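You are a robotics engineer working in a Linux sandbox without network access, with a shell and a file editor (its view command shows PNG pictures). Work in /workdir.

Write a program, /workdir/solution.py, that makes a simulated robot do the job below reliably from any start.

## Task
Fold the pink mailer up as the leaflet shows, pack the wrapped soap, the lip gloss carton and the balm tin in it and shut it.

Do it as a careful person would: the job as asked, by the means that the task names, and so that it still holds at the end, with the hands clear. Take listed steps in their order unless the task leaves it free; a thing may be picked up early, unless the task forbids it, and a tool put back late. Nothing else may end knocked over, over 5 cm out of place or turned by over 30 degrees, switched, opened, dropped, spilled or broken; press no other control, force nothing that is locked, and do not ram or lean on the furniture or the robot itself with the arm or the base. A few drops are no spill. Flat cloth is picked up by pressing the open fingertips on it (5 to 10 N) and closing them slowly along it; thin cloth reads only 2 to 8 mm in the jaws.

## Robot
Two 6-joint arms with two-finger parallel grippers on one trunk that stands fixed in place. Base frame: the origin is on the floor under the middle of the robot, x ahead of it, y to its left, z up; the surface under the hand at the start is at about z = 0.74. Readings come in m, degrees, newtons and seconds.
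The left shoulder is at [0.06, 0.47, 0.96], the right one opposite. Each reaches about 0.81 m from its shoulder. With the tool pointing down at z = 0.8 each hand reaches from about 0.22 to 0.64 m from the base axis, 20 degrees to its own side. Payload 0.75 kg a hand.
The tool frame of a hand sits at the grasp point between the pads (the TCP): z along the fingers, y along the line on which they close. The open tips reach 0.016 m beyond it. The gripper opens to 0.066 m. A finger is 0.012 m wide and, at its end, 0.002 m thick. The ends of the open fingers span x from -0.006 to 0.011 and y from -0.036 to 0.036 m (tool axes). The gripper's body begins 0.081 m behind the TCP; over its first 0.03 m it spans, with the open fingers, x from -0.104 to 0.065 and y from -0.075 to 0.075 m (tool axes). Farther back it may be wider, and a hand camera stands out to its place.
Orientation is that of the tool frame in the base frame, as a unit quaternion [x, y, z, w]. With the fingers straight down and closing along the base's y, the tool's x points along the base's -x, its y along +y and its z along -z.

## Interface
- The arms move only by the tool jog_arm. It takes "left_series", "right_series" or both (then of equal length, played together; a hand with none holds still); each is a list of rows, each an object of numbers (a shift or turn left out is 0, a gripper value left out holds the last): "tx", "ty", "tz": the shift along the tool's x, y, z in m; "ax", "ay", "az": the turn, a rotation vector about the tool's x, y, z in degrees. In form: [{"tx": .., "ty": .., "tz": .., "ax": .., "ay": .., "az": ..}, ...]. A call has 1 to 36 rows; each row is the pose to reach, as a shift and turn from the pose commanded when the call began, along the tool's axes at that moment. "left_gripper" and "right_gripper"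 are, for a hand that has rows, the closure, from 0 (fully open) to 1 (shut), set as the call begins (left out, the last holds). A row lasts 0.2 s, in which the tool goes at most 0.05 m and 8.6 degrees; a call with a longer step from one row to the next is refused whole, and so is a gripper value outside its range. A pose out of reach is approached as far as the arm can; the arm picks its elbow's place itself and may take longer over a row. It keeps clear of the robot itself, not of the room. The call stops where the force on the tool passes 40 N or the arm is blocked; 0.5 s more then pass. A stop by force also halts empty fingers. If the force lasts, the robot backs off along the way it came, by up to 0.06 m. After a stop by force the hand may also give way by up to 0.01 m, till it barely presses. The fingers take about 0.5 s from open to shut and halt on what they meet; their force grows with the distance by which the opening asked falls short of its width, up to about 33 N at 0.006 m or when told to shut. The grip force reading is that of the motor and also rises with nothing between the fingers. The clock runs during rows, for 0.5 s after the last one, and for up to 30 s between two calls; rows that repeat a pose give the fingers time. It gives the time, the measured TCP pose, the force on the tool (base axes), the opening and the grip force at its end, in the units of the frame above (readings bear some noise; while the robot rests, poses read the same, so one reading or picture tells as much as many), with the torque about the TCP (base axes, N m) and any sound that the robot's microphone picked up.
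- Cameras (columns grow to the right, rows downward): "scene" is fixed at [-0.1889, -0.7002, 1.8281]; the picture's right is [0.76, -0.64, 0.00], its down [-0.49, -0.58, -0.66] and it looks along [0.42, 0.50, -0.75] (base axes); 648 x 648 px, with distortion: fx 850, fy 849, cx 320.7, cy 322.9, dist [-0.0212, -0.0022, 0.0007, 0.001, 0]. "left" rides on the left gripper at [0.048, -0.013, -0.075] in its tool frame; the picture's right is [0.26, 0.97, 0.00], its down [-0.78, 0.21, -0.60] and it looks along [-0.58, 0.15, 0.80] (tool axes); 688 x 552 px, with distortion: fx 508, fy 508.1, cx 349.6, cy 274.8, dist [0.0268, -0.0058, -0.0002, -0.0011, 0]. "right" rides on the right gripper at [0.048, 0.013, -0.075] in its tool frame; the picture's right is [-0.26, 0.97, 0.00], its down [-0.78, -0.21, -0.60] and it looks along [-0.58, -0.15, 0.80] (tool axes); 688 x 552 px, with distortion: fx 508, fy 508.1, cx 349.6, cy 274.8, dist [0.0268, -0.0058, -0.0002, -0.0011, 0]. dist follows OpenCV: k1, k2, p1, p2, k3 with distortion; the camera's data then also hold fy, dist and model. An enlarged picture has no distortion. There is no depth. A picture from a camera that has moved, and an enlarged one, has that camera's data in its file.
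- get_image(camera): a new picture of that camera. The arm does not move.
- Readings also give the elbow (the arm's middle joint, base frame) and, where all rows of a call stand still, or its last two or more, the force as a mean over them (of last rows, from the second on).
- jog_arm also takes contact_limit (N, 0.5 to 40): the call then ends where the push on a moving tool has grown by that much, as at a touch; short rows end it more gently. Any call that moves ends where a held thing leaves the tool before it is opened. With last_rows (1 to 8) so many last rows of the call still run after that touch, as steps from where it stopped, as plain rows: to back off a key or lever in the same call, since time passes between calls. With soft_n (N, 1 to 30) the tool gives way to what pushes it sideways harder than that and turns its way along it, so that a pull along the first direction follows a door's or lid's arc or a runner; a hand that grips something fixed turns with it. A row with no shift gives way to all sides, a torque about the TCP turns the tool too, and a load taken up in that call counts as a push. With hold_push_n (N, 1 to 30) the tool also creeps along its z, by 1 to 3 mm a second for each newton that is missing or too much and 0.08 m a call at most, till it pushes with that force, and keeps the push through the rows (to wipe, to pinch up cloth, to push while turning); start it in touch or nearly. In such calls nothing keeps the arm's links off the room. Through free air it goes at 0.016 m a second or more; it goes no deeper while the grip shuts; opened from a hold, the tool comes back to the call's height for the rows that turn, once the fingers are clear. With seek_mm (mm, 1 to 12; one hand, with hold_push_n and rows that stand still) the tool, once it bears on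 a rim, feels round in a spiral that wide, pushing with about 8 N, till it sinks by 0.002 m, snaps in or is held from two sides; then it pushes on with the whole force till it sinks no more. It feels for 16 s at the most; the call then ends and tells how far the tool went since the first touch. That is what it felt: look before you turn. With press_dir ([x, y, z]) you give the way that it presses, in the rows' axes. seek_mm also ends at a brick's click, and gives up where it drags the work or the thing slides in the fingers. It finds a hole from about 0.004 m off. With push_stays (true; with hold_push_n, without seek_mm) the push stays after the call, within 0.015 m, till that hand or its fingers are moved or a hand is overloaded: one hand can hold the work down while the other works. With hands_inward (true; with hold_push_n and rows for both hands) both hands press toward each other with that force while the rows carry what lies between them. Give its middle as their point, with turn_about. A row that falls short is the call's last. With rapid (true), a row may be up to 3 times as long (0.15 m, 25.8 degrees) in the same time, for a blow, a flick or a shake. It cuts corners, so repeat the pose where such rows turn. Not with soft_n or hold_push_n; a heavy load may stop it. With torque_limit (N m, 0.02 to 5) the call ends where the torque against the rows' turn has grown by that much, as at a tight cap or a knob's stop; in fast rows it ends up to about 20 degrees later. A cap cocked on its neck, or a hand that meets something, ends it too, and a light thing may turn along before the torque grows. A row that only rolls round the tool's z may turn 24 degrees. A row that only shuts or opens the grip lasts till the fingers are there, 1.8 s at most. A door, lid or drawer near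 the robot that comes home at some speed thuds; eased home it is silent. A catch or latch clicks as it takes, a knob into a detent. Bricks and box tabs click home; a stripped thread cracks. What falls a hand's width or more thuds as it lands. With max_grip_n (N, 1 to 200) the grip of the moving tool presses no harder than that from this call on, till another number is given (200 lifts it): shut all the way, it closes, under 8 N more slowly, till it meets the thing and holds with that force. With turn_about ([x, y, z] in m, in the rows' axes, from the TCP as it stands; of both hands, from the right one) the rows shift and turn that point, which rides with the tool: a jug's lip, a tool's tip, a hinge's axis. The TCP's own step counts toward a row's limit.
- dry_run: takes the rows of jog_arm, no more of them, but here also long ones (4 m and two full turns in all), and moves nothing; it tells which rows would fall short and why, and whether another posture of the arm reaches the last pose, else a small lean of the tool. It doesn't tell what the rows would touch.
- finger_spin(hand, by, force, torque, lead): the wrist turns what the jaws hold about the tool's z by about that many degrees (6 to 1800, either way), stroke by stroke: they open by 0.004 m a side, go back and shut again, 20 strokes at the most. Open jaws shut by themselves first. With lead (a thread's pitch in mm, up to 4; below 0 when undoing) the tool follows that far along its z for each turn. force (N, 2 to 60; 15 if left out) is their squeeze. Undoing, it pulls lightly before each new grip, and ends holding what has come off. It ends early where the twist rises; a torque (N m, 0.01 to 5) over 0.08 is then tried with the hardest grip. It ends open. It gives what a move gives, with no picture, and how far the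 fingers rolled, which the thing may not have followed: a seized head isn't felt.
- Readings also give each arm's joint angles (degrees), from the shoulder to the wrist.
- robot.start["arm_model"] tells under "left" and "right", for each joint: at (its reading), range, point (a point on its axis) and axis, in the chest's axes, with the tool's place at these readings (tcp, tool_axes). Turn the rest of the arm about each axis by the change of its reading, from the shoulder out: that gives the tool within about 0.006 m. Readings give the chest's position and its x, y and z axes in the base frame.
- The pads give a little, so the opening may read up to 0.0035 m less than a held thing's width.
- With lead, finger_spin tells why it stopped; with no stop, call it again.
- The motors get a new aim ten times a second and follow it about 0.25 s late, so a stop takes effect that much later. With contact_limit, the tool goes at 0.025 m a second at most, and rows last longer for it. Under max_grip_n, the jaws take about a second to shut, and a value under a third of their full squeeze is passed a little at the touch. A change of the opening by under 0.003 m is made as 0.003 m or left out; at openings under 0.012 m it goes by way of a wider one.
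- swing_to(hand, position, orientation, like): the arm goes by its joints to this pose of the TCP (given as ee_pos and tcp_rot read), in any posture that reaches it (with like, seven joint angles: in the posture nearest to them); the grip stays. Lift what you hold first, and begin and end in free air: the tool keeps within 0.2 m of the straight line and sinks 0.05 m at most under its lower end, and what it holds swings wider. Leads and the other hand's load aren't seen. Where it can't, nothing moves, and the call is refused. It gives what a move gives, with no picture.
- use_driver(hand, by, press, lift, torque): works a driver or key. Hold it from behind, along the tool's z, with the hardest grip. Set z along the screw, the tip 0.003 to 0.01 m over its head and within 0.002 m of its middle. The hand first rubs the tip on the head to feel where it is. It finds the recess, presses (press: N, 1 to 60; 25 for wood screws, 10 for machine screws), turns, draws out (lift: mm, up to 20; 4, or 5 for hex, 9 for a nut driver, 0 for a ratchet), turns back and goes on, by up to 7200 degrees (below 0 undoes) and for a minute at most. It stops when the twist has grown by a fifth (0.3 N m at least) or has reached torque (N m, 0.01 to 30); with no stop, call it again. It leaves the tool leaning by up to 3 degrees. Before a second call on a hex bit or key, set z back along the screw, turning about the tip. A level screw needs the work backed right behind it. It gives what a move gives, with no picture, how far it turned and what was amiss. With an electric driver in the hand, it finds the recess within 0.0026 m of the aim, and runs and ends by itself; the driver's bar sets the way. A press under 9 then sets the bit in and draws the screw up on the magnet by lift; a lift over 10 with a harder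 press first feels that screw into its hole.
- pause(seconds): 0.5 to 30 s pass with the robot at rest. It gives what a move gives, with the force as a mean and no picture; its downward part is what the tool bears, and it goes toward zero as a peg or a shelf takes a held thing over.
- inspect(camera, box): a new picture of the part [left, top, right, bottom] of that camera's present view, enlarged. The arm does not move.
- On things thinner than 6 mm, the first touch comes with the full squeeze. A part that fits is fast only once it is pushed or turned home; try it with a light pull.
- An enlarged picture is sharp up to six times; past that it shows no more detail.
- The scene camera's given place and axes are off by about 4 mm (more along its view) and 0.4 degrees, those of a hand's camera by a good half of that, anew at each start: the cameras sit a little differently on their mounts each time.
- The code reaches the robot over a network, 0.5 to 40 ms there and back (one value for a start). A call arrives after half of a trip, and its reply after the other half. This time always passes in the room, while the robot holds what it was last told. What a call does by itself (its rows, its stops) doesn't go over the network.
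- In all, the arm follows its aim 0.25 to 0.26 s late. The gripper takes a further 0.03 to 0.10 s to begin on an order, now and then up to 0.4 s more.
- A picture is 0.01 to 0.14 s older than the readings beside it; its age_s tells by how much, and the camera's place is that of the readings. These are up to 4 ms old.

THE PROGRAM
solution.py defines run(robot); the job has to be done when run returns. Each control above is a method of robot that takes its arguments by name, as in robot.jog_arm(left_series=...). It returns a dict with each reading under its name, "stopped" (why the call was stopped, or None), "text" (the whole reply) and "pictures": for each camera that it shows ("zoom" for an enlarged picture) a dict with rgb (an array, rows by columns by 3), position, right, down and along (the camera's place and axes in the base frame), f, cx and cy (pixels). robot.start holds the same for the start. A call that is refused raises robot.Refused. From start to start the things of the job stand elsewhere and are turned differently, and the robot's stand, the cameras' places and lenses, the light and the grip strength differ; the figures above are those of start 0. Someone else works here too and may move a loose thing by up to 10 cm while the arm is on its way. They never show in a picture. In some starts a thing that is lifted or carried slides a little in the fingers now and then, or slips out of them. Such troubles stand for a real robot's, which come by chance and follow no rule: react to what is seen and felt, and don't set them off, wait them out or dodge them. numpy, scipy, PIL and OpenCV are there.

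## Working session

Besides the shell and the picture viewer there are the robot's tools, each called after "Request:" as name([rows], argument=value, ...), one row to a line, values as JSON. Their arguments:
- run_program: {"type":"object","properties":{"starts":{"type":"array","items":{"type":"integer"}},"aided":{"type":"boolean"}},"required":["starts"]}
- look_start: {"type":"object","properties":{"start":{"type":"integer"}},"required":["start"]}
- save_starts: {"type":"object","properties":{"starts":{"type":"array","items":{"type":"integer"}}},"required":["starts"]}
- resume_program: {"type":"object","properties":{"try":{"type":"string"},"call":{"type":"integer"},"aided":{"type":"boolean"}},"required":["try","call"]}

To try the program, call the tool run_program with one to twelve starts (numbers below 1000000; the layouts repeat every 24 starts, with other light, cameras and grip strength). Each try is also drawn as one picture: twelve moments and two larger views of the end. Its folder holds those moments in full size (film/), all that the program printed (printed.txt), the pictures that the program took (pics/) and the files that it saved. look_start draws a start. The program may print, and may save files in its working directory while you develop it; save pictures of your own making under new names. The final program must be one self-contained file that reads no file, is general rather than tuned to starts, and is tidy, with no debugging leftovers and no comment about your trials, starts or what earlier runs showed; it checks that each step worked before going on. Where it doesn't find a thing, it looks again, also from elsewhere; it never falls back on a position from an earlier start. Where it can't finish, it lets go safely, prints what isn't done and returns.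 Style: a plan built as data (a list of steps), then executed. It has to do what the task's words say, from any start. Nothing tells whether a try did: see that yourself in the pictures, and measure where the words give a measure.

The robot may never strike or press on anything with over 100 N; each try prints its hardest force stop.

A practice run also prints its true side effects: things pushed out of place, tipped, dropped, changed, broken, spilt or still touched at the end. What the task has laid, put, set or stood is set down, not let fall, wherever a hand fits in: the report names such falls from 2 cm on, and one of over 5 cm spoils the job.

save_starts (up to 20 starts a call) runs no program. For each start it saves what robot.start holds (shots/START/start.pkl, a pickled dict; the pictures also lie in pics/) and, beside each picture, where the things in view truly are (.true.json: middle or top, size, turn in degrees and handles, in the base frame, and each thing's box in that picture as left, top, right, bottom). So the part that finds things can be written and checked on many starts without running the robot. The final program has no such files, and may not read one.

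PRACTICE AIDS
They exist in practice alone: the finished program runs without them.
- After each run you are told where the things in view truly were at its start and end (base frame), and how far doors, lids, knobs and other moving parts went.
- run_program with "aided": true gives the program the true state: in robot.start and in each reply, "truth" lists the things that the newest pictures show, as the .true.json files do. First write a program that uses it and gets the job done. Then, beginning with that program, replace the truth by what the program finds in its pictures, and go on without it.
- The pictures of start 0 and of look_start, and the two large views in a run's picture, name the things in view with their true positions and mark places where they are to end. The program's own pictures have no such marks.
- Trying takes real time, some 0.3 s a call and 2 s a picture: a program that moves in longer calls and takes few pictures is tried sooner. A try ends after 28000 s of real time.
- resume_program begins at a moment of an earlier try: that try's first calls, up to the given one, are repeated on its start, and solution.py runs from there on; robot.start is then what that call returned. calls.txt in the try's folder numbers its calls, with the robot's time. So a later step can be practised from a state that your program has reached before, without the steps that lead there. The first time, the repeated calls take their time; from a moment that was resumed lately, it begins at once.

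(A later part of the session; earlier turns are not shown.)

```bash
cd /workdir; sed -n 270,503p src/60_steps.py; cat src/70_plan.py
```

```text
    sense, holder, held = SENSE[side], OTHER[side], job.at(OTHER[side])
    edge = 95 if holder in job.locked else 227
    rise = np.degrees(np.arcsin(62 / (227 + edge)))

    def tipped(share):
        return shift(-sense * edge * MM) @ pose(turn(EY, -sense * rise * share)) @ shift(sense * edge * MM) @ held
    under, lifting = side_contact(side, 14)[0], side_contact(side, 16)[0]
    job.go(side, up(15) @ shift(sense * 0.055) @ under, opening=0)
    job.line(holder, tipped(0.5), tipped(1))
    job.line(side, under)
    job.move({holder: [tipped(0.3), held, steadying(side, 91)], side: [under, lifting, lifting]},
             forces={holder: [0 * EZ, -8 * EZ, -18 * EZ]})


def press_tabs(job, side):
    """Astride the rolled wall, squeeze and rock it until its tabs click; tell whether they did."""
    sense, clicks = SENSE[side], job.rig.clicks

    def astride(opening, height, tilt=0):
        return fingertip((sense * (94.5 - opening / 2), -5, height), turn(EY, sense * tilt) @ side_axes(side, 0, 22))
    for _ in range(3):
        for opening, height in ((46, 42), (36, 38), (26, 35), (17, 35)):
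            job.line(side, astride(opening, height), opening=opening, forces=-2 * EZ, wait=1)
        job.line(side, astride(9, 35, 4), opening=0, max_grip_n=14, forces=np.zeros(3), wait=5)
        job.note('comb')
        for tilt in (-9, 4) * 4:
            if job.rig.clicks == clicks:
                job.jaws(side, 0, max_grip_n=200 if tilt < 0 else 8)
                job.line(side, astride(9, 33, tilt), forces=-11 * EZ, speed=0.01, wait=4)
                job.note(tilt)
        job.line(side, astride(9, 33), forces=np.zeros(3), opening=26, max_grip_n=200, wait=2)
        if job.rig.clicks > clicks:
            break
    job.line(side, back(astride(9, 33), 55), speed=0.1)
    return job.rig.clicks > clicks


def roll_side(job, side):
    """Raise a side's outer wall and roll its inner wall over the ears."""
    holder, first = OTHER[side], steadying(side, job.angles["front wall"])
    outer, roll = job.angles[f"{side} outer wall"], job.angles[f"{side} wall top"] + job.angles[f"{side} inner wall"]
    job.go(holder, back(first, 55), opening=40)
    job.line(holder, first)
    job.take(holder, "front wall")
    if outer < 20:
        get_under_side(job, side)
    else:
        job.line(holder, steadying(side, 91), forces=-18 * EZ)
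        job.go(side, side_contact(side, outer, roll, gap=25)[0], opening=0)
    job.push_through(side, [side_contact(side, angle, roll) for angle in np.linspace(max(outer, 20), 90, 8)], 2.5)
    job.angles.update(side_angles(side, 55, roll))
    job.note(90)
    if not lies_at(ROLL_STATION)(job):
        job.line(holder, job.at(holder), forces=-10 * EZ)
        job.carry({hand: job.at(hand) for hand in HANDS}, [blend(job.box, job.place(ROLL_STATION), s) for s in (0.25, 0.5, 0.75, 1)])
        job.line(holder, job.at(holder), forces=-18 * EZ)
    for opening in (22, 44, 66):
        job.line(side, side_contact(side, 90, max(roll, opening / 4), opening)[0], opening=opening)
    job.push_through(side, [side_contact(side, 90, max(roll, angle), 66) for angle in (30, 45, 60, 75, 90, 100)], 6)
    job.note(100)
    job.line(side, side_contact(side, 90, 115, 56)[0], opening=56)
    job.angles.update(side_angles(side, 80, 110))
    if press_tabs(job, side):
        job.lock(side)
    job.line(holder, steadying(side, 90), forces=np.zeros(3))
    job.jaws(holder, 30)
    job.line(holder, back(steadying(side, 90), 55), speed=0.12)


def fold_wing(job, side):
    sense, holder, wing = SENSE[side], OTHER[side], f"{side} lid wing"
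    grip = pinching("front wall", {"front wall": 90}, -sense * 12, 28, -90 * sense, -20 * sense)

    def contact(angle, gap=0.0):
        swing, give = between(angle, [(0, -20, 0), (15, -16, 12), (35, -11, 18), (60, -5, 14), (90, 2, 4), (150, 15, -6)])
        angles = {**job.angles, wing: angle, "lid": job.angles["lid"] + give}
        return pushing(wing, angles, (sense * 122, 168), facing(inward(side, swing), 66, 90 * sense), gap=gap)
    job.go(holder, up(55) @ grip, opening=40)
    job.line(holder, grip)
    job.take(holder, "front wall")
    job.line(holder, grip, forces=-12 * EZ)
    start = contact(-5, 12)[0]
    job.go(side, back(start, 35), opening=0)
    job.line(side, start, speed=0.08)
    job.push_through(side, [contact(angle) for angle in np.linspace(0, 150, 11)], 5)
    job.wait(SETTING_TIME)
    job.push_through(side, [contact(angle) for angle in np.linspace(130, 65, 5)], 0)
    job.angles[wing] = 88
    job.line(side, back(job.at(side), 45), speed=0.12)
    job.line(holder, grip, forces=np.zeros(3))
    job.jaws(holder, 30)
    job.line(holder, up(55) @ grip, speed=0.12)


ITEMS = {  # width across the jaws (mm), squeeze (N), where it is lowered and where it is let go (u, mm)
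    "soap": (48, 12, -22, -24), "carton": (22, 6, 30, -11), "tin": (48, 12, 42, 40)}
PACKING_TILT, GRIP_HEIGHT = 29, 9


def item_views(job):
    """Pictures of the board and the table round it, from the scene camera and then from the right hand's."""
    corners = np.array([(x, y, BOARD_TOP) for x in (0.22, 0.68) for y in (-0.5, 0.03)])
    yield enlarged(job.rig, job.camera, corners, 0.02), job.camera
    for x, y in ((0.42, -0.22), (0.33, -0.12), (0.52, -0.15), (0.45, -0.38)):
        yield job.hover("right", np.array([x, y, BOARD_TOP]), 0.33)


def find_item(job, item):
    """An item's place and yaw outside the mailer."""
    best = (0,)
    for view in item_views(job):
        best = max(best, spot(*view, item, np.array([0.45, -0.24, BOARD_TOP + ITEM_HEIGHT]), (0.26, 0.3), range(0, 180, 6)))
        job.note(f"found {item} {np.array(best) * (100, 1000, 1000, 1)}")
        if best[0] > 0.74:
            break
    if best[0] < 0.6:
        raise Trouble(f"the {item} was not found")
    return best[1:]


def look_inside(job):
    """Note which items lie in the mailer."""
    view, middle = job.hover("right", job.box[:3, 3], 0.32), apply(job.box, (0, 0, CARD + ITEM_HEIGHT))
    for item in ITEMS:
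        sure, x, y, _ = spot(*view, item, middle, (0.08, 0.08), range(0, 180, 6))
        if sure > 0.5 and (abs(apply(inv(job.box), (x, y, 0))[:2]) < (0.075, 0.05)).all():
            job.packed.add(item)
    job.dev_packed(view)  # dev


def reach_item(job, item):
    """Put the right hand's fingers round an item, steering by its camera; give the hand's pose there."""
    arm = job.rig.arms["right"]
    x, y, yaw = find_item(job, item)

    def grasp(heading, tilt):
        return flat(x, y, heading, TABLE) @ fingertip((4, 0, GRIP_HEIGHT), facing(0, tilt))

    def merit(heading, tilt):
        T = grasp(heading, tilt)
        margin = min(16, *map(arm.margin, (T, back(T, 75) @ shift(0.02), up(85) @ T)))
        return margin + tilt / 3 - abs(wrap(heading - yaw, 180)) / 15 - abs(arm.solve(T)[5]) / 40 if margin > 0 else -99
    headings = yaw + (np.arange(0, 360, 15) if item == "tin" else np.array([0, 180]))
    heading, tilt = max(((h, t) for h in headings for t in PACKING_TILT - np.array([0, 7, 14, 21])), key=lambda way: merit(*way))
    job.travel("right", back(grasp(heading, tilt), 75) @ shift(0.02), opening=66)
    for look in range(5):
        before, top = grasp(heading, tilt), np.array([x, y, BOARD_TOP + ITEM_HEIGHT])
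        sure, x, y, heading = spot(*job.hand_picture("right"), item, top, (0.045, 0.045), heading + np.r_[0, -30:31:2])
        job.note(f"close {item} {sure:.2f} {x*1000:.0f} {y*1000:.0f} {heading:.0f}")
        if sure < 0.5:
            raise Trouble(f"the {item} is no longer where it was")
        if look and apart(before, grasp(heading, tilt))[0] < 0.008:
            break
        job.reach_through("right", back(grasp(heading, tilt), 35), free=True)
    job.reach_through("right", back(grasp(heading, tilt), 35), jaws={"right": (ITEMS[item][0] + 15) * MM}, wait=2)
    job.reach_through("right", grasp(heading, tilt))
    job.check_place("right", 8)
    return grasp(heading, tilt)


def pack(job, item):
    """Carry an item into the mailer, slide it up against those before it and let it go."""
    width, squeeze, lowered, left_at = ITEMS[item]

    def inside(u, height, v=5):
        return fingertip((u, v, GRIP_HEIGHT + 1 + height), turn(EY, -u / 3.6) @ facing(90, PACKING_TILT))

    def check_hold():
        job.check_grip("right", item, width - 7, width + 5)
    if item in job.lifted:
        look_inside(job)
        if item in job.packed:
            return
    grasp = reach_item(job, item)
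    job.grip("right", squeeze)
    job.dev_held(item, grasp, "gripped")  # dev
    check_hold()
    job.lifted.add(item)
    job.reach_through("right", up(30) @ grasp)
    check_hold()
    job.rig.glide({"right": [up(85) @ grasp, job.box @ inside(0, 90, -30)]})
    job.dev_held(item, grasp, "over")  # dev
    check_hold()
    job.line("right", inside(lowered, 80), inside(lowered, 3), speed=0.04)
    job.dev_held(item, grasp, "down")  # dev
    check_hold()
    if job.miss("right")[2] < 9:
        job.line("right", inside(left_at, 0), speed=0.04)
    else:
        left_at = lowered
        job.rig.press({"right": 0})
    job.note("lowered")
    job.jaws("right", width + 7, max_grip_n=200)
    job.line("right", inside(left_at, 30), inside(left_at / 2, 80), speed=0.08)
    look_inside(job)


def crease_tuck(job):
    def grip(angle, height=28):
        return pinching("tuck flap", {**job.angles, "lid": -2, "tuck flap": angle}, -25, height, -90, 30)
    job.go("left", back(grip(0), 45), opening=40)
    job.line("left", grip(0))
    job.take("left", "tuck flap")
    job.line("left", grip(0), forces=-7 * EZ)
    job.line("left", *map(grip, np.linspace(13, 104, 8)), speed=0.07)
    job.wait(SETTING_TIME)
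    job.line("left", *[grip(angle) for angle in (90, 78, 66)], forces=np.zeros(3), speed=0.07)
    job.jaws("left", 30)
    job.line("left", back(grip(66), 45), speed=0.1)
    job.angles["tuck flap"] = 62


def shut_lid(job):
    def astride(lid, tuck, reach=32):
        poses = panel_poses({**job.angles, "lid": lid, "tuck flap": tuck})
        ends = apply(poses["lid"], (0, (237 - reach) * MM, 0)), apply(poses["tuck flap"], (0, (237 + reach) * MM, 0))
        R = facing(90, lid + tuck / 2 - 90, 90)
        return pose(R, np.mean(ends, 0) - R @ tip(0)), np.linalg.norm(ends[0] - ends[1]) / MM
    lid, tuck = job.angles["lid"], job.angles["tuck flap"]
    T, opening = astride(lid, tuck)
    job.go("left", back(T, 40), opening=opening)
    job.line("left", T)
    for lid, tuck in ((2, 78), (6, 92), (12, 105), (20, 118), (35, 118), (48, 118), (58, 118), (68, 116)):
        T, opening = astride(lid, tuck)
        job.line("left", T, opening=opening - 3, forces=-4 * EZ, speed=0.03)
    job.note("in")
    for lid, tilt, opening in ((70, 28, 44), (73, 15, 58), (78, 5, 66), (84, 0, 66), (90, 0, 66)):
        R = facing(90, tilt, 90)
        T, way = pushing("lid", {**job.angles, "lid": lid}, (0, 205), R, int(np.sign(R[1, 1])), opening)
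        job.line("left", T, opening=opening, forces=way * 5, speed=0.04)
    job.rig.press({"left": 12})
    job.wait(SETTING_TIME)
    job.let_up("left")
    job.angles.update({"lid": 90, "tuck flap": 90})


# ---------------------------------------------------------------- the plan

Step = namedtuple("Step", "action arguments check watched", defaults=((), None, ()))
ATTEMPTS = 6


def bent(least, *names):
    """A check that creases stand at more than an angle, and the creases to watch for it."""
    return lambda job: min(job.angles[name] for name in names) > least, names


def lies_at(station):
    def check(job):
        distance, angle = apart(job.box, job.place(station))
        return distance < 0.025 and angle < 8
    return check


def turning(station):
    return Step(turn_mailer, (station,), lies_at(station))


def ear_steps(side):
    return [turning(EAR_STATION[side]), Step(fold_ears, (side,), *bent(EAR_FOLDED, f"{side} front ear", f"{side} back ear"))]


def rolling(side):
    return Step(roll_side, (side,), lambda job: side in job.locked, tuple(side_angles(side, 0)))


def packing_steps(item):
    return [turning(PACKING_STATION), Step(pack, (item,), lambda job: item in job.packed)]


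PLAN = [
    ("raise the front wall", [
        Step(fetch_blank),
        Step(lift_flap, ("left lid wing",), lambda job: job.angles["left lid wing"] + job.angles["back wall"] > 9, ("left lid wing",)),
        Step(rock_blank, (), lambda job: job.rock + job.angles["front wall"] > 28, ("rock", "back wall")),
        Step(raise_front_wall, (), lambda job: job.angles["front wall"] > 60 and not job.rock, ("front wall",))]),
    ("raise the back wall", [turning(WALL_STATION), Step(raise_back_wall, (), *bent(68, "back wall"))]),
    ("fold the right ears in", ear_steps("right")),
    ("fold the left ears in", ear_steps("left")),
    ("straighten the lid", [turning(EAR_STATION["left"]), Step(straighten_lid, (), None, ("left lid wing",))]),
    ("roll the right side", [rolling("right")]),
    ("roll the left side", [turning(ROLL_STATION), rolling("left")]),
    ("fold the lid's left wing", [turning(ROLL_STATION), Step(fold_wing, ("left",), *bent(70, "left lid wing"))]),
    ("fold the lid's right wing", [turning(ROLL_STATION), Step(fold_wing, ("right",), *bent(70, "right lid wing"))]),
    ("pack the soap", packing_steps("soap")),
    ("pack the lip gloss carton", packing_steps("carton")),
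    ("pack the balm tin", packing_steps("tin")),
    ("shut the lid", [
        turning(PACKING_STATION),
        Step(crease_tuck, (), *bent(45, "tuck flap")),
        Step(shut_lid, (), *bent(80, "lid", "tuck flap"))]),
]


def work_through(job, steps):
    """Do a stage's steps, from after the last one whose outcome is already there, and check each."""
    done = [k + 1 for k, step in enumerate(steps) if step.check and step.check(job)]
    for step in steps[max(done, default=0):]:
        job.touched = False
        step.action(job, *step.arguments)
        job.park(*HANDS)
        job.look(*step.watched)
        job.note(f"{step.action.__name__} done")
        if step.check and not step.check(job):
            raise Trouble(f"{step.action.__name__.replace('_', ' ')} did not come out right")


def do_stage(job, steps):
    """Work through a stage; after trouble, let go, look and take up from what is seen."""
    for attempt in range(ATTEMPTS):
        try:
            if attempt:
                job.let_go()
                job.look(*[name for step in steps for name in step.watched])
            return work_through(job, steps)
        except Trouble as trouble:
            print(f"Trouble: {trouble}.")
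            job.note(f"TROUBLE {trouble}")
    raise Trouble("it failed again and again")


def run(robot):
    job, left_to_do = None, list(PLAN)
    try:
        rig = Rig(robot)
        job = Job(rig, *survey(rig))
        while left_to_do:
            do_stage(job, left_to_do[0][1])
            left_to_do.pop(0)
        print("The mailer is folded, packed and shut.")
    except (Trouble, robot.Refused) as trouble:
        print(f"Stopped, as {trouble}. Not done: {', '.join(name for name, _ in left_to_do)}.")
        if job:
            job.let_go()
```

```bash
cd /workdir; cat dev/harness.py dev/lib.py dev/mk.sh
```

```text
# ------------------------------------------------ development harness
import pickle, json, os, copy
np.set_printoptions(suppress=True, linewidth=200, precision=1)
class Spy:
    def __init__(s, robot, n=0):
        s._r=robot; s.n=n; s.start=robot.start; s.Refused=robot.Refused; s.T={}; s.told={}; s.log=[]; s._take(robot.start)
    def _take(s,r):
        s.now={t['name']:t for t in r.get('truth',[])}; s.T.update(s.now)
    def __getattr__(s,k):
        f=getattr(s._r,k)
        def g(**kw):
            s.n+=1
            r=f(**kw); s._take(r)
            if r.get('stopped'): P('STOP',s.n,r['stopped'][:90],out=not QUIET)
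            odd=[l[:260] for l in r.get('text','').split('\n') if not l.startswith(('time_s','left_','right_','chest','left joints','right joints','taken','truth','stopped','stops so far'))]
            if odd and k!='inspect': P('NOTE',s.n,odd,out=not QUIET)
            return r
        return g
LOG=open('log.txt','w')
def P(*a,out=True):
    if out: print(*a)
    print(*a,file=LOG,flush=True)
def short(n): return ''.join(w[0] if w not in('wing','top','tuck') else w[:2] for w in n.replace('pink mailer ','').split())
def true_angles(spy): return {short(n):v['now'] for n,v in spy.now.items() if 'now' in v}
def show(spy,tag='',out=True):
    m=spy.now.get('pink mailer')
    P(f'#{spy.n}',tag,(m['centre'],m['yaw'],m['tilt']) if m else None,' '.join(f"{n}={v:.0f}" for n,v in sorted(true_angles(spy).items()) if abs(v)>0.9),out=out)
def true_box(spy):
    t=spy.now; m=t['pink mailer']
    loc={'right outer wall':(0.094,0),'left outer wall':(-0.094,0),'front wall':(0,-0.0595),'back wall':(0,0.0595)}
    A=[(0,0)];Bp=[m['centre'][:2]]
    for k,v in loc.items():
        if 'pink mailer '+k in t: A.append(v);Bp.append(t['pink mailer '+k]['pivot'][:2])
    A=np.array(A);Bp=np.array(Bp);a=A-A.mean(0);b=Bp-Bp.mean(0)
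    yaw=np.degrees(np.arctan2((a[:,0]*b[:,1]-a[:,1]*b[:,0]).sum(),(a*b).sum())) if len(A)>3 else m['yaw']
    return flat(*(Bp.mean(0)-turn(EZ,yaw)[:2,:2]@A.mean(0)),yaw,0.74)
def save(name,spy,obj):
    rig=obj if isinstance(obj,Rig) else obj.rig
    r=rig.robot; rig.robot=None; rep=rig.reply; rig.reply={k:v for k,v in rep.items() if k!='pictures'}
    def plain(o):
        if isinstance(o,(Rig,Arm)) or type(o).__name__ in('Job','Mailer'): return ('OBJ',type(o).__name__,{k:plain(v) for k,v in o.__dict__.items() if k!='seen'})
        if isinstance(o,dict): return {k:plain(v) for k,v in o.items()}
        return o
    pickle.dump((spy.n,plain(obj)),open(f'ck_{name}.pkl','wb')); rig.robot=r; rig.reply=rep
    P('CK',name,spy.n,out=False)
def load(path,robot=None):
    n,o=pickle.load(open('/workdir/runs/'+path,'rb'))
    def build(o):
        if isinstance(o,tuple) and len(o)==3 and isinstance(o[0],str) and o[0]=='OBJ':
            x=object.__new__(globals()[o[1]]); x.__dict__.update({k:build(v) for k,v in o[2].items()}); return x
        if isinstance(o,dict): return {k:build(v) for k,v in o.items()}
        return o
    o=build(o)
    if robot is None: return o
    spy=Spy(robot,n); (o if isinstance(o,Rig) else o.rig).robot=spy
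    spy.start=dict(spy.start,pictures={'scene':o.scene0})
    return spy,o
def miss(rig,h):
    a=rig.arms[h]; return (a.tool()[:3,3]-a.tool(a.aim)[:3,3])*1000
def put(R,p,point):
    return pose(R,np.asarray(p,float)-R@point)
def relook(rig,h,B,spans=(50,35,20,10,5,3)):
    a=rig.arms[h]; pic=rig.picture(h); cam=a.tool()@a.camera
    seen,match=fit_blank(pic,inv(cam)@B,slack=(0.003,0.01),spans=spans)
    N=cam@seen; e=inv(B)@N; P('relook',len(match[0]),e[:3,3]*1000,np.degrees(rotvec(e)))
    return N
def low_finger(R,d):
    return 1 if (R[:,1]@np.asarray(d,float))>0 else -1
def lowest(R,finger,opening):
    pts=np.array([(x,s*(opening/2+y),TIP_Z) for x in(-0.0016,0.008) for y in(0,0.0025) for s in((finger,) if finger else(-1,1))])
    z=pts@R[2]; return pts[z<z.min()+0.0004].mean(0)
def hp(B,u,v,z,heading,tilt,roll=0,point=None,opening=0):
    R=facing(heading,tilt,roll)
    if point is None: point=lowest(R,0,opening)
    return B@put(R,np.array([u,v,z])*MM,point)
def bearing(rig,h,B,u,v):
    p=apply(B,(u*MM,v*MM,0))-rig.arms[h].shoulder; return np.degrees(np.arctan2(p[1],p[0]))-yaw_of(B)
def where(rig,h,B,point=None):
    a=rig.arms[h]; T=inv(B)@a.tool()
    return apply(T,lowest(T[:3,:3],0,a.opening) if point is None else point)*1000
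def pinch_lift(spy,rig,B,edge,out,name,press,force,gap=4,pre=-2.2,angles=(30,),h='left',speed=0.03,verbose=True):
    L=rig.arms[h]; d=np.array([np.cos(np.radians(out)),np.sin(np.radians(out)),0]); edge=np.array([*edge,0])*MM; gap*=MM
    def Hr(roll,a,z,op):
        R=facing(out,a,roll); return B@put(R,edge+d*(gap-0.066)+(0,0,z),tip(low_finger(R,-d),op))
    roll=max((90,-90),key=lambda r:min(L.margin(Hr(r,0,0,.066)),L.margin(Hr(r,angles[-1],0,.066)))-0.01*abs(L.solve(Hr(r,0,0,.066))[5]))
    H=lambda *a:Hr(roll,*a)
    def tips():
        T=inv(B)@L.tool(); s=low_finger(T[:3,:3],-d)
        return [np.array([(p-edge)@d,p[2]])*1000 for p in (apply(T,tip(s,L.opening)),apply(T,tip(-s,L.opening)))]
    def st(a):
        if verbose: P(a,*tips(),rig.reply[h+'_ft_force'][2],L.opening,rig.reply[h+'_grasp_force'],true_angles(spy).get(name))
    rig.glide({h:H(pre,0.04,0.066)},jaws={h:0.066}); B=relook(rig,h,B); rig.line({h:H(pre,0.008,0.066)},free=True); rig.settle(h); B=relook(rig,h,B,(10,5,3))
    z=0.003-press*MM
    rig.line({h:H(pre,z,0.066)},speed=0.012); st('down')
    op=0.066-gap-0.001
    rig.line({h:H(pre,z,op)},speed=0.012,jaws={h:0},wait=2,max_grip_n=force); st('pinch')
    for a in angles:
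        rig.line({h:H(a,z,op)},speed=speed); st(a)
        if rig.reply[h+'_grasp_force']<0.8: break
    rig.line({h:H(a,z,0.066)},jaws={h:0.066},wait=1,max_grip_n=200)
    rig.line({h:H(a,0.06,0.066)}); show(spy,'up')
    return B
def fingers(rig,h,B):
    a=rig.arms[h]; T=inv(B)@a.tool(); return [apply(T,tip(s,a.opening))*1000 for s in(-1,1)]
def best_roll(rig,h,make,rolls=(90,-90)):
    a=rig.arms[h]
    def sc(r):
        Ts=make(r); Ts=[Ts] if isinstance(Ts,np.ndarray) else Ts
        m=min(a.margin(T) for T in Ts); return min(m,25)-(0.01*abs(a.solve(Ts[0])[5]) if m>-90 else 0)
    return max(rolls,key=sc)
def pinch2(spy,rig,B,edge,out,name,press=12,force=5,gap=4,pre=-2.0,angles=(10,20,30),h='left',speed=0.03,verbose=True,look=True):
    L=rig.arms[h]; d=np.array([np.cos(np.radians(out)),np.sin(np.radians(out)),0]); edge=np.array([*edge,0])*MM; gap*=MM
    def Hr(roll,a,z,op):
        R=facing(out,a,roll); return B@put(R,edge+d*(gap-0.066)+(0,0,z),tip(low_finger(R,-d),op))
    roll=best_roll(rig,h,lambda r:[Hr(r,0,0,.066),Hr(r,angles[-1],0,.066)])
    H=lambda *a:Hr(roll,*a)
    def tips():
        T=inv(B)@L.tool(); s=low_finger(T[:3,:3],-d)
        return [np.array([(p-edge)@d,p[2]])*1000 for p in (apply(T,tip(s,L.opening)),apply(T,tip(-s,L.opening)))]
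    def st(a):
        if verbose: P(a,*tips(),rig.reply[h+'_ft_force'][2],L.opening,rig.reply[h+'_grasp_force'],true_angles(spy).get(name),spy.now['pink mailer']['centre'][:2])
    rig.glide({h:H(pre,0.04,0.066)},jaws={h:0.066})
    if look: B=relook(rig,h,B)
    rig.line({h:H(pre,0.008,0.066)},free=True); rig.settle(h)
    if look: B=relook(rig,h,B,(10,5,3))
    rig.line({h:H(pre,0.001,0.066)},speed=0.012); z=tips()[0][1]*MM; rig.press({h:press}); st('down')
    op=0.066-gap-0.001
    rig.line({h:H(pre,z,op)},speed=0.012,jaws={h:0},wait=2,max_grip_n=force); st('pinch')
    for a in angles:
        rig.line({h:H(a,z,op)},speed=speed); st(a)
        if rig.reply[h+'_grasp_force']<0.8: break
    L.push=np.zeros(3)
    rig.line({h:H(a,z+0.002,0.066)},jaws={h:0.066},wait=1,max_grip_n=200)
    rig.line({h:H(a,0.06,0.066)}); show(spy,'up')
    return B
def sp(B,u,v,z,heading,tilt,roll,opening=0.066):
    """lowest point of the lower finger at u,v,z"""
    R=facing(heading,tilt,roll); f=1 if R[2,1]<0 else -1
    return B@put(R,np.array([u,v,z])*MM,tip(f,opening)+(0,f*0.0025*(tilt>5),0))
def spw(rig,h,B):
    a=rig.arms[h]; T=inv(B)@a.tool(); f=1 if T[2,1]<0 else -1
    return apply(T,tip(f,a.opening)+(0,f*0.0025,0))*1000
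def F(rig,h,B): return B[:3,:3].T@np.array(rig.reply[h+'_ft_force'])
def boxnow(spy,rig): return rig.C@true_box(spy)
def hold(rig,h,B,u,v,heading,tilt,roll,force,z=3):
    H=lambda z:hp(B,u,v,z,heading,tilt,roll)
    rig.glide({h:H(z+50)},jaws={h:0}); rig.line({h:H(z+6)},free=True); rig.line({h:H(z-4)},speed=0.02); rig.press({h:force})
def unhold(rig,h,up=0.06):
    a=rig.arms[h]; a.push=np.zeros(3); rig.line({h:shift(z=up)@a.tool(a.aim)})
def on_panel(B,name,angles,u,v,z=1.5):
    return B@panel_poses(angles)[name]@shift(u*MM,v*MM,z*MM)
def wallgrip(B,u,r,theta,roll,lean=0,dz=0):
    """tips r mm from the front hinge on the wall at angle theta; lean tilts the hand within the wall's plane (toward +u when positive)"""
    R=facing(90,90,roll)            # fingers along +v, jaws vertical
    R=turn(EZ,lean)@R
    return shift(z=dz*MM)@B@panel_poses({'front wall':theta})['front wall']@put(R,np.array([u,-59.5-r,1.5])*MM,tip(0))
def edgegrip(B,name,angles,along,r,roll,lean=0,dz=0):
    """tips r mm from the panel's crease, fingers pointing at the crease"""
    _,point,out,_=PANELS[name]
    R=turn(EZ,lean)@facing(np.degrees(np.arctan2(-out[1],-out[0])),90,roll)
    return shift(z=dz*MM)@B@panel_poses(angles)[name]@put(R,point+out*r*MM+abs(out[[1,0,2]])*along*MM,tip(0))
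def natural(rig,h,p,tilt,rolls=(0,),dh=0):
    """world tool axes heading along the arm's bearing"""
    a=rig.arms[h]; b=np.degrees(np.arctan2(*(np.asarray(p)-a.shoulder)[1::-1]))
    return facing(b+dh,tilt,rolls[0])
def drag(spy,rig,B,goal,spots={'left':(-118,90),'right':(125,0)},N=13):
    n=int(max(abs(wrap(yaw_of(goal)-yaw_of(B)))/20,np.linalg.norm(goal[:2,3]-B[:2,3])/0.08))+1
    Bs=[blend(B,goal,k/(n*4)) for k in range(n*4+1)]
    pts={h:[apply(b,np.array([*spots[h],3])*MM) for b in Bs] for h in HANDS}
    def H(h,p,dz=0):
        R=natural(rig,h,p,tilt[h]); return put(R,p+(0,0,dz*MM),lowest(R,0,0))
    tilt={}
    for h in HANDS:
        for t in (0,10,20,30,38,45,50):
            tilt[h]=t
            if min(rig.arms[h].margin(H(h,p,dz)) for p in pts[h] for dz in(0,50))>15: break
    P('tilt',tilt)
    rig.glide({h:H(h,pts[h][0],50) for h in HANDS},jaws={h:0 for h in HANDS}); rig.line({h:H(h,pts[h][0],7) for h in HANDS},free=True)
    rig.line({h:H(h,pts[h][0],-4) for h in HANDS},speed=0.02)
    dz={h:where(rig,h,B)[2]-3 for h in HANDS}; rig.press({h:N for h in HANDS}); P('dz',dz)
    for k in range(n):
        for h in HANDS:
            d=pts[h][4*k+4]-pts[h][4*k]; rig.arms[h].push=-EZ*N+0.35*N*d/(np.linalg.norm(d)+0.004)
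        rig.line({h:[H(h,p,dz[h]) for p in pts[h][4*k+1:4*k+5]] for h in HANDS},speed=0.04); show(spy,f"drag {miss(rig,'left')} {miss(rig,'right')} {F(rig,'left',B)} {F(rig,'right',B)}")
    for h in HANDS: rig.arms[h].push=np.zeros(3)
    rig.line({h:shift(z=0.07)@rig.arms[h].tool() for h in HANDS})
def touching(B,panel,angles,spot,R,finger=0,opening=0.0,off=0):
    """tool pose with a fingertip on the outer face of a panel, and the way that it pushes"""
    T=panel_poses(angles)[panel]; n=T[:3,2]; p=apply(T,np.array([*spot,-off])*MM)
    c=tip_corners(finger,opening); mid=c.mean(0); lead=((c-mid)@R.T@n).max()
    return B@put(R,p-n*lead,mid),B[:3,:3]@n
def lerp(x,table):
    t=np.array(table,float); return [np.interp(x,t[:,0],t[:,k]) for k in range(1,t.shape[1])]
def status(spy,rig,B,tag,h='left'):
    o='right' if h=='left' else 'left'
    show(spy,f"{tag} m{B[:3,:3].T@miss(rig,h)} op{rig.arms[h].opening*1000:.0f} F{F(rig,h,B).round()} o{B[:3,:3].T@miss(rig,o)}")
LONG={short(n):n for n in PANELS}
QUIET=False
def _note(job,tag):
    spy=job.rig.robot
    if spy is None: return
    s=' '.join(f"{h[0]}:m{(job.box[:3,:3].T@miss(job.rig,h)).round()} op{job.rig.arms[h].opening*1000:.0f}" for h in HANDS)
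    m=spy.now.get('pink mailer'); e=''
    if m: d=inv(job.box)@job.rig.C@flat(*m['centre'][:2],m['yaw'],TABLE); e=f"box({d[0,3]*1000:.0f},{d[1,3]*1000:.0f},{yaw_of(d):.0f},z{m['centre'][2]*1000-741:.0f},t{m['tilt']})"
    old=getattr(spy,'told',{}); now=true_angles(spy); spy.told={**old,**now}
    P(f'#{spy.n}',tag,s.replace('. ',' ').replace('.]',']'),e,' '.join(f"{n}={v:.0f}" for n,v in sorted(now.items()) if abs(v-old.get(n,0))>1.9),out=not QUIET)
Job.note=_note
def zoom_on(job,half=0.3):
    spy=job.rig.robot; p=spy.start['pictures']['scene'] if 'pictures' in spy.start and 'scene' in spy.start['pictures'] else job.scene0
    q=apply(inv(camera_pose(p))@job.box,(0,0.04,0.05)); c=pixels(p,q); r=half*p['f']/q[2]
    return spy.inspect(camera='scene',box=[int(np.clip(x,0,648)) for x in (c[0]-r,c[1]-r,c[0]+r,c[1]+r)])['pictures']['zoom']
_look=Job.look
def draw_seen(job,name):
    sight,state=job.seen; img=sight.picture['rgb'][:,:,::-1].copy()
    _,_,at,_,rim=sight.edges(sight.seeing@placed_panels(state))
    for p,r in zip(at,rim): cv2.circle(img,(int(p[0]),int(p[1])),1,(0,255,0) if r else (255,0,0),-1)
    cv2.imwrite(name,img)
def logged_look(job,*doubtful):
    spy=job.rig.robot; before=job.state(); import time; t0=time.process_time()
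    try: _look(job,*doubtful)
    finally:
        if spy is not None:
            sight,state=job.seen; draw_seen(job,f'seen_{spy.n:04d}.jpg')
            pickle.dump(dict(pic={k:v for k,v in sight.picture.items() if k not in('pink','hue','light')},free=sight.free.astype(np.uint8),camera=inv(sight.seeing),before=before,after=state,doubtful=doubtful,loose=set(job.loose),C=job.rig.C,truth=spy.now),open(f'look_{spy.n:04d}.pkl','wb'))
            m=spy.now.get('pink mailer'); e=''
            if m:
                d=inv(job.box)@boxnow(spy,job.rig); e=f"err({d[0,3]*1000:.0f},{d[1,3]*1000:.0f},{yaw_of(d):.1f}) rock {job.rock:.0f}/{m['tilt']} "
                e+=' '.join(f"{n}={job.angles[LONG[n]]:.0f}/{v:.0f}" for n,v in sorted(true_angles(spy).items()) if abs(job.angles[LONG[n]]-v)>4 or LONG[n] in doubtful)
            else: e=' '.join(f"{short(n)}={state[n]:.0f}" for n in doubtful)
            P(f'#{spy.n} LOOK {sight.share[0]:.2f} {time.process_time()-t0:.0f}s at({state["x"]*1000:.0f},{state["y"]*1000:.0f},{state["yaw"]:.0f})',e,out=not QUIET)
Job.look=logged_look
def run_stages(spy,job,first=0,last=99):
    try:
        for k,(name,steps) in list(enumerate(PLAN))[first:last]:
            do_stage(job,steps); save(str(k+1),spy,job)
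    except Trouble as e:
        P('GAVE UP',k,name,spy.n,e); job.let_go()
    items_in_box(job); show(spy,'end')
def begin(robot):
    spy=Spy(robot); rig=Rig(spy); B,camera=survey(rig)
    if 'pink mailer' in spy.now: rig.C=B@inv(true_box(spy)); P('cal',rig.cal[0],round(rig.cal[1],2),(B[:3,3]-true_box(spy)[:3,3])*1000,B[:2,3]*1000,round(yaw_of(B)),out=not QUIET)
    else: rig.C=np.eye(4)
    job=Job(rig,B,camera); job.scene0={k:v for k,v in spy.start['pictures']['scene'].items() if k not in('pink','hue','light')}; save('0',spy,job)
    return spy,job
def dev_packed(job,view):
    spy=job.rig.robot
    if spy is None: return
    pickle.dump(dict(pic=view[0],camera=view[1],box=job.box,C=job.rig.C,truth=spy.now),open(f'packed_{spy.n}.pkl','wb'))
    P(f'#{spy.n} PACKED',sorted(job.packed),*[f"{k}{(apply(inv(job.box)@job.rig.C,spy.now[n]['centre'])*1000).round()}{wrap(spy.now[n]['yaw']-yaw_of(job.box)-90,180):.0f}/{spy.now[n]['tilt']}" for k,n in ITEM_NAMES.items() if n in spy.now and k in job.lifted],out=not QUIET)
Job.dev_packed=dev_packed
def dev_held(job,item,grasp,tag):
    spy=job.rig.robot
    if spy is None: return
    arm=job.rig.arms['right']; pic,cam=job.hand_picture('right'); G=grasp@inv(fingertip((4,0,GRIP_HEIGHT),grasp[:3,:3]))
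    s,x,y,yaw=spot(pic,grasp@arm.camera,item,np.array([*grasp[:2,3],BOARD_TOP+ITEM_HEIGHT]),(0.04,0.04),[yaw_of(grasp)])
    t=spy.now.get(ITEM_NAMES[item]); rel=(apply(inv(arm.tool())@job.rig.C,t['centre'])*1000).round() if t else None
    pickle.dump(dict(pic=pic,mount=arm.camera,grasp=grasp,rel=rel,t=t),open(f'held_{item}_{tag}_{spy.n}.pkl','wb'))
    P(f'#{spy.n} HELD',item,tag,f'{s:.2f}',(turn(EZ,180-yaw_of(grasp))[:2,:2]@(np.array([x,y])-grasp[:2,3])*1000).round(),'true',rel,t and t['tilt'],f'op{arm.opening*1000:.0f}',job.miss('right').round(),out=not QUIET)
Job.dev_held=dev_held
ITEM_NAMES={'soap':'wrapped soap','carton':'lip gloss carton','tin':'balm tin'}
def true_find(job,item):
    spy=job.rig.robot; spy.get_image(camera='scene'); t=spy.T[ITEM_NAMES[item]]
    return *apply(job.rig.C,t['centre'])[:2],t['yaw']+yaw_of(job.rig.C)
def items_in_box(job,out=True):
    spy=job.rig.robot; spy.get_image(camera='scene')
    if 'pink mailer' not in spy.now: return
    B=true_box(spy)
    for k,n in ITEM_NAMES.items():
        t=spy.now.get(n)
        if t: P(k,(apply(inv(B),t['centre'])*1000).round(),round(wrap(t['yaw']-yaw_of(B))),t['tilt'],out=out)
def peek(job,hand,target,heading,tilt,away=0.2,roll=0,half=70):
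    """put a hand camera to look at a point (mm, box frame) and take a zoom"""
    arm=job.rig.arms[hand]; R=facing(heading,tilt,roll); sight=R@arm.camera[:3,2]
    T=pose(R,np.array(target)*MM-away*sight-R@arm.camera[:3,3]); job.go(hand,T,opening=66)
def snap(job,hand,target,half=70):
    arm=job.rig.arms[hand]; p=job.rig.robot.start['pictures'][hand] if hand in job.rig.robot.start.get('pictures',{}) else dict(f=508,cx=349.6,cy=274.8)
    c=pixels(p,apply(inv(arm.tool()@arm.camera)@job.box,np.array(target)*MM))
    return job.rig.robot.inspect(camera=hand,box=[int(x) for x in (c[0]-half,c[1]-half*0.8,c[0]+half,c[1]+half*0.8)])
def stat(job,side,t):
    spy=job.rig.robot; m=spy.now.get('pink mailer',{})
    P(spy.n,t,*[(job.box[:3,:3].T@miss(job.rig,h)).round() for h in (side,OTHER[side])],job.rig.reply[side+'_grasp_force'],round(job.rig.arms[side].opening*1000,1),{k:v for k,v in sorted(true_angles(spy).items()) if k in('bw','fw',side[0]+'wto',side[0]+'iw',side[0]+'ow')},m.get('centre'),m.get('yaw'))
import glob,os,sys
_src=''.join(open(f).read() for f in sorted(glob.glob('/workdir/src/[1-8]*.py')))
exec(compile(_src,'src','exec'))
import pickle,json
np.set_printoptions(suppress=True, linewidth=200, precision=1)
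def load_pic(path):
    path=path.replace('.png','').replace('.json','')
    d=json.load(open(path+'.json')); d['rgb']=cv2.imread(path+'.png')[:,:,::-1].copy(); return d
def truth(n):
    out={}
    for f in glob.glob(f'/workdir/shots/{n}/pics/*.true.json'):
        for t in json.load(open(f))['things']: out[t['name']]=t
    return out
_h=open('/workdir/dev/harness.py').read().replace("LOG=open('log.txt','w')","LOG=open(os.devnull,'w')")
exec(compile(_h,'harness','exec'))
exec(compile(open('/workdir/dev/coll.py').read(),'coll','exec'))
ARMS={h:Arm(h) for h in HANDS}
#!/bin/bash
# usage: dev/mk.sh < experiment  -> solution.py
cd /workdir; cat src/[1-8]*.py dev/harness.py - > solution.py; python3 -m py_compile solution.py
```

```bash
cd /workdir; cp -r src /tmp/src_078; for s in 7 8; do echo == $s; grep -E "LOOK|TROUBLE|CK|done" runs/078_start$s/log.txt | tail -42 | cut -c1-230; done
```

```text
== 7
#168 turn_mailer done l:m[ 1 -0 -0] op40 r:m[ 2 -2  1] op0 box(-0,-0,-0,z1,t0) 
#191 LOOK 0.83 1s at(406,221,-95) err(-0,1,-0.3) rock 0/0 lbe=91/88 lfe=93/90 llwi=0/19 rlwi=55/1
#191 fold_ears done l:m[1 1 1] op0 r:m[-2 -0  0] op0 box(-0,0,-0,z1,t0) lfe=90
CK 4 191
#208 LOOK 0.89 1s at(401,220,-94) err(-0,0,-0.2) rock 0/0 llwi=-3/-4 rlwi=55/1
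#208 straighten_lid done l:m[ 0 -0 -1] op40 r:m[ 0  1 -0] op0 box(-0,0,-0,z1,t0) l=1 llwi=-4
CK 5 208
#247 LOOK 0.90 1s at(385,110,-87) err(-1,-1,-0.4) rock 0/0 rwto=90/79
#247 roll_side done l:m[ 0  0 -0] op30 r:m[-0 -0 -1] op26 box(-1,-1,-0,z0,t0) 
CK 6 247
#294 LOOK 0.82 0s at(385,109,-87) err(-1,-1,0.0) rock 0/0 liw=90/98 low=90/90 lwto=90/81 rwto=90/79
#294 roll_side done l:m[ 1 -0  0] op26 r:m[-1  0  0] op30 box(-2,-2,0,z0,t0) 
CK 7 294
#311 LOOK 0.85 1s at(385,109,-87) err(-2,-1,-0.1) rock 0/0 liw=90/98 llwi=95/96 lwto=90/81 rwto=90/79
#311 fold_wing done l:m[0 1 2] op0 r:m[-0  0 -1] op30 box(-2,-2,-0,z0,t0) llwi=96
CK 8 311
#330 LOOK 0.96 1s at(386,110,-86) err(-2,-1,0.1) rock 0/0 liw=90/98 lwto=90/81 rlwi=74/72
#330 fold_wing done l:m[-1 -1 -1] op30 r:m[-1  1  1] op0 box(-2,-1,0,z0,t0) llwi=92 rlwi=72
CK 9 330
#339 LOOK 0.91 1s at(372,98,-27) err(-1,2,0.0) rock 0/0 liw=90/98 lwto=90/81
#339 turn_mailer done l:m[ 0 -0  0] op40 r:m[-2 -1  1] op0 box(-2,2,0,z0,t0) bw=89
#359 PACKED ['soap'] soap[-25.  -3.  12.]-1/0
#361 LOOK 0.90 0s at(372,98,-27) err(-1,2,0.0) rock 0/0 liw=90/98 lwto=90/81
#361 pack done l:m[-3  1  1] op40 r:m[-0  1  0] op66 box(-2,2,0,z0,t0) 
CK 10 361
#381 PACKED ['carton', 'soap'] soap[-53.  -7.  12.]-1/0 carton[-9. -6. 12.]-2/0
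#383 LOOK 0.90 0s at(369,95,-29) err(-2,2,-0.2) rock 0/0 liw=90/98 lwto=90/81
#383 pack done l:m[-3  1  2] op40 r:m[ 1  1 -1] op66 box(-2,1,-0,z0,t0) 
CK 11 383
#403 PACKED ['carton', 'soap', 'tin'] soap[-51.  -5.  12.]1/0 carton[-12.  -2.  12.]-1/0 tin[42. -5. 11.]43/0
#405 LOOK 0.88 0s at(370,95,-28) err(-1,1,-0.3) rock 0/0 liw=90/98 lwto=90/81
#405 pack done l:m[-3  1  3] op40 r:m[ 0  1 -0] op66 box(-2,1,0,z0,t0) 
CK 12 405
#417 LOOK 0.93 1s at(371,98,-28) err(-1,2,-0.1) rock 0/0 liw=90/98 lwto=90/81 tuf=65/59
#417 crease_tuck done l:m[ 0 -0 -1] op30 r:m[-0 -1 -0] op66 box(-1,1,0,z0,t0) tuf=59
#441 LOOK 0.75 5s at(331,29,-32) err(-8,2,-0.0) rock 0/0 l=0/7 liw=90/98 llwi=96/92 lwto=90/81 rlwi=40/72 tuf=76/64
#441 shut_lid done l:m[ 1 -1 -0] op66 r:m[ 0 -2  2] op66 box(-8,1,-0,z0,t0) l=7 tuf=64
#441 TROUBLE shut lid did not come out right l:m[ 1 -1 -0] op66 r:m[ 0 -2  2] op66 box(-8,1,-0,z0,t0) 
#442 LOOK 0.92 2s at(325,33,-32) err(-1,2,-0.1) rock 0/0 l=5/7 liw=90/98 lwto=90/81 rlwi=40/72 tuf=65/64
#464 LOOK 0.73 8s at(326,-102,-77) err(-94,-20,36.2) rock 18/0 l=102/8 liw=90/98 lwto=90/81 tuf=90/65
#464 shut_lid done l:m[ 0  0 -0] op66 r:m[ 1 -1  2] op66 box(-95,-19,36,z0,t0) bw=89 l=8 tuf=65
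CK 13 464
== 8
CK 5 183
#226 LOOK 0.91 1s at(355,113,-88) err(2,-1,-0.0) rock 0/0 
#226 roll_side done l:m[-0  1  1] op30 r:m[-0 -1  1] op26 box(1,-1,0,z0,t0) bw=88
CK 6 226
#267 LOOK 0.88 0s at(357,113,-89) err(2,-3,0.1) rock 0/0 liw=90/99 low=90/90 lwto=90/80
#267 roll_side done l:m[-0  1  1] op26 r:m[-0  0  0] op30 box(1,-3,-0,z0,t0) 
CK 7 267
#284 LOOK 0.88 1s at(359,112,-89) err(2,-4,0.0) rock 0/0 liw=90/99 llwi=75/73 lwto=90/80
#284 fold_wing done l:m[-0  0  1] op0 r:m[1 0 1] op30 box(1,-4,0,z0,t0) llwi=73
CK 8 284
#301 LOOK 0.90 1s at(360,112,-89) err(2,-4,0.0) rock 0/0 liw=90/99 lwto=90/80
#301 fold_wing done l:m[-1 -0 -0] op30 r:m[-0 -0  0] op0 box(1,-4,0,z0,t0) 
CK 9 301
#310 LOOK 0.90 0s at(351,100,-27) err(1,-2,0.3) rock 0/0 liw=90/99 lwto=90/80
#310 turn_mailer done l:m[ 0 -1 -0] op40 r:m[-2 -2 -0] op0 box(1,-1,0,z0,t0) rlwi=93
#334 PACKED ['soap'] soap[-26.   0.  12.]-1/0
#336 LOOK 0.90 1s at(351,100,-27) err(0,-1,0.3) rock 0/0 liw=90/99 lwto=90/80
#336 pack done l:m[-2 -1  1] op40 r:m[-1  1  1] op66 box(1,-1,0,z0,t0) 
CK 10 336
#358 PACKED ['carton', 'soap'] soap[-56.   4.  12.]-6/0 carton[-10.   2.  12.]0/0
#360 LOOK 0.89 1s at(345,104,-28) err(1,-2,0.1) rock 0/0 liw=90/99 lwto=90/80
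#360 pack done l:m[-2 -1  2] op40 r:m[ 0 -0 -0] op66 box(1,-1,0,z0,t0) 
CK 11 360
#382 PACKED ['carton', 'soap', 'tin'] soap[-49.   3.  12.]-5/0 carton[-7.  3. 12.]0/0 tin[42.  2. 11.]88/0
#384 LOOK 0.89 0s at(344,103,-28) err(1,-1,0.0) rock 0/0 liw=90/99 lwto=90/80
#384 pack done l:m[-2 -0  2] op40 r:m[ 0 -0  0] op66 box(1,-1,0,z0,t0) 
CK 12 384
#396 LOOK 0.85 1s at(347,110,-28) err(0,-1,-0.2) rock 0/0 liw=90/99 lwto=90/80 tuf=60/60
#396 crease_tuck done l:m[-0  0 -0] op30 r:m[-0 -2  1] op66 box(-0,-0,-0,z0,t0) tuf=60
#421 LOOK 0.67 10s at(343,104,-24) err(4,-60,0.1) rock 8/0 bw=71/90 l=124/10 lwto=90/94 tuf=26/65
#421 shut_lid done l:m[-0 -0 -1] op66 r:m[-0 -1  2] op66 box(3,-60,0,z0,t0) l=10 tuf=65
#421 TROUBLE shut lid did not come out right l:m[-0 -0 -1] op66 r:m[-0 -1  2] op66 box(3,-60,0,z0,t0) 
#423 LOOK 0.67 7s at(342,104,-24) err(5,-60,0.5) rock 8/0 bw=70/90 l=124/10 lwto=90/94 tuf=30/65
#427 TROUBLE the left hand has no hold of the tuck flap l:m[ 1 -0  1] op0 r:m[-0 -1  2] op66 box(4,-60,0,z0,t0) liw=85
#432 LOOK 0.67 7s at(343,103,-24) err(4,-60,0.4) rock 8/0 bw=69/90 l=124/10 lwto=90/94 tuf=33/65
#436 TROUBLE the left hand has no hold of the tuck flap l:m[ 0 -0 -0] op0 r:m[-0 -1  2] op66 box(4,-59,0,z0,t0) 
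#441 LOOK 0.66 7s at(343,104,-24) err(4,-60,0.3) rock 8/0 bw=70/90 l=123/10 lwto=90/94 tuf=33/65
#445 TROUBLE the left hand has no hold of the tuck flap l:m[2 1 1] op0 r:m[-0 -1  2] op66 box(4,-59,0,z0,t0) 
#450 LOOK 0.65 7s at(343,104,-24) err(4,-60,0.2) rock 8/0 bw=70/90 l=123/10 lwto=90/94 tuf=33/65
#454 TROUBLE the left hand has no hold of the tuck flap l:m[ 3 -1  2] op0 r:m[-0 -1  2] op66 box(3,-60,0,z0,t0) 
#459 LOOK 0.67 6s at(343,104,-24) err(3,-60,-0.1) rock 8/0 bw=71/90 l=122/10 lwto=90/94 tuf=33/65
#463 TROUBLE the left hand has no hold of the tuck flap l:m[ 1 -0  1] op0 r:m[-0 -1  2] op66 box(3,-60,-0,z0,t0) 
```

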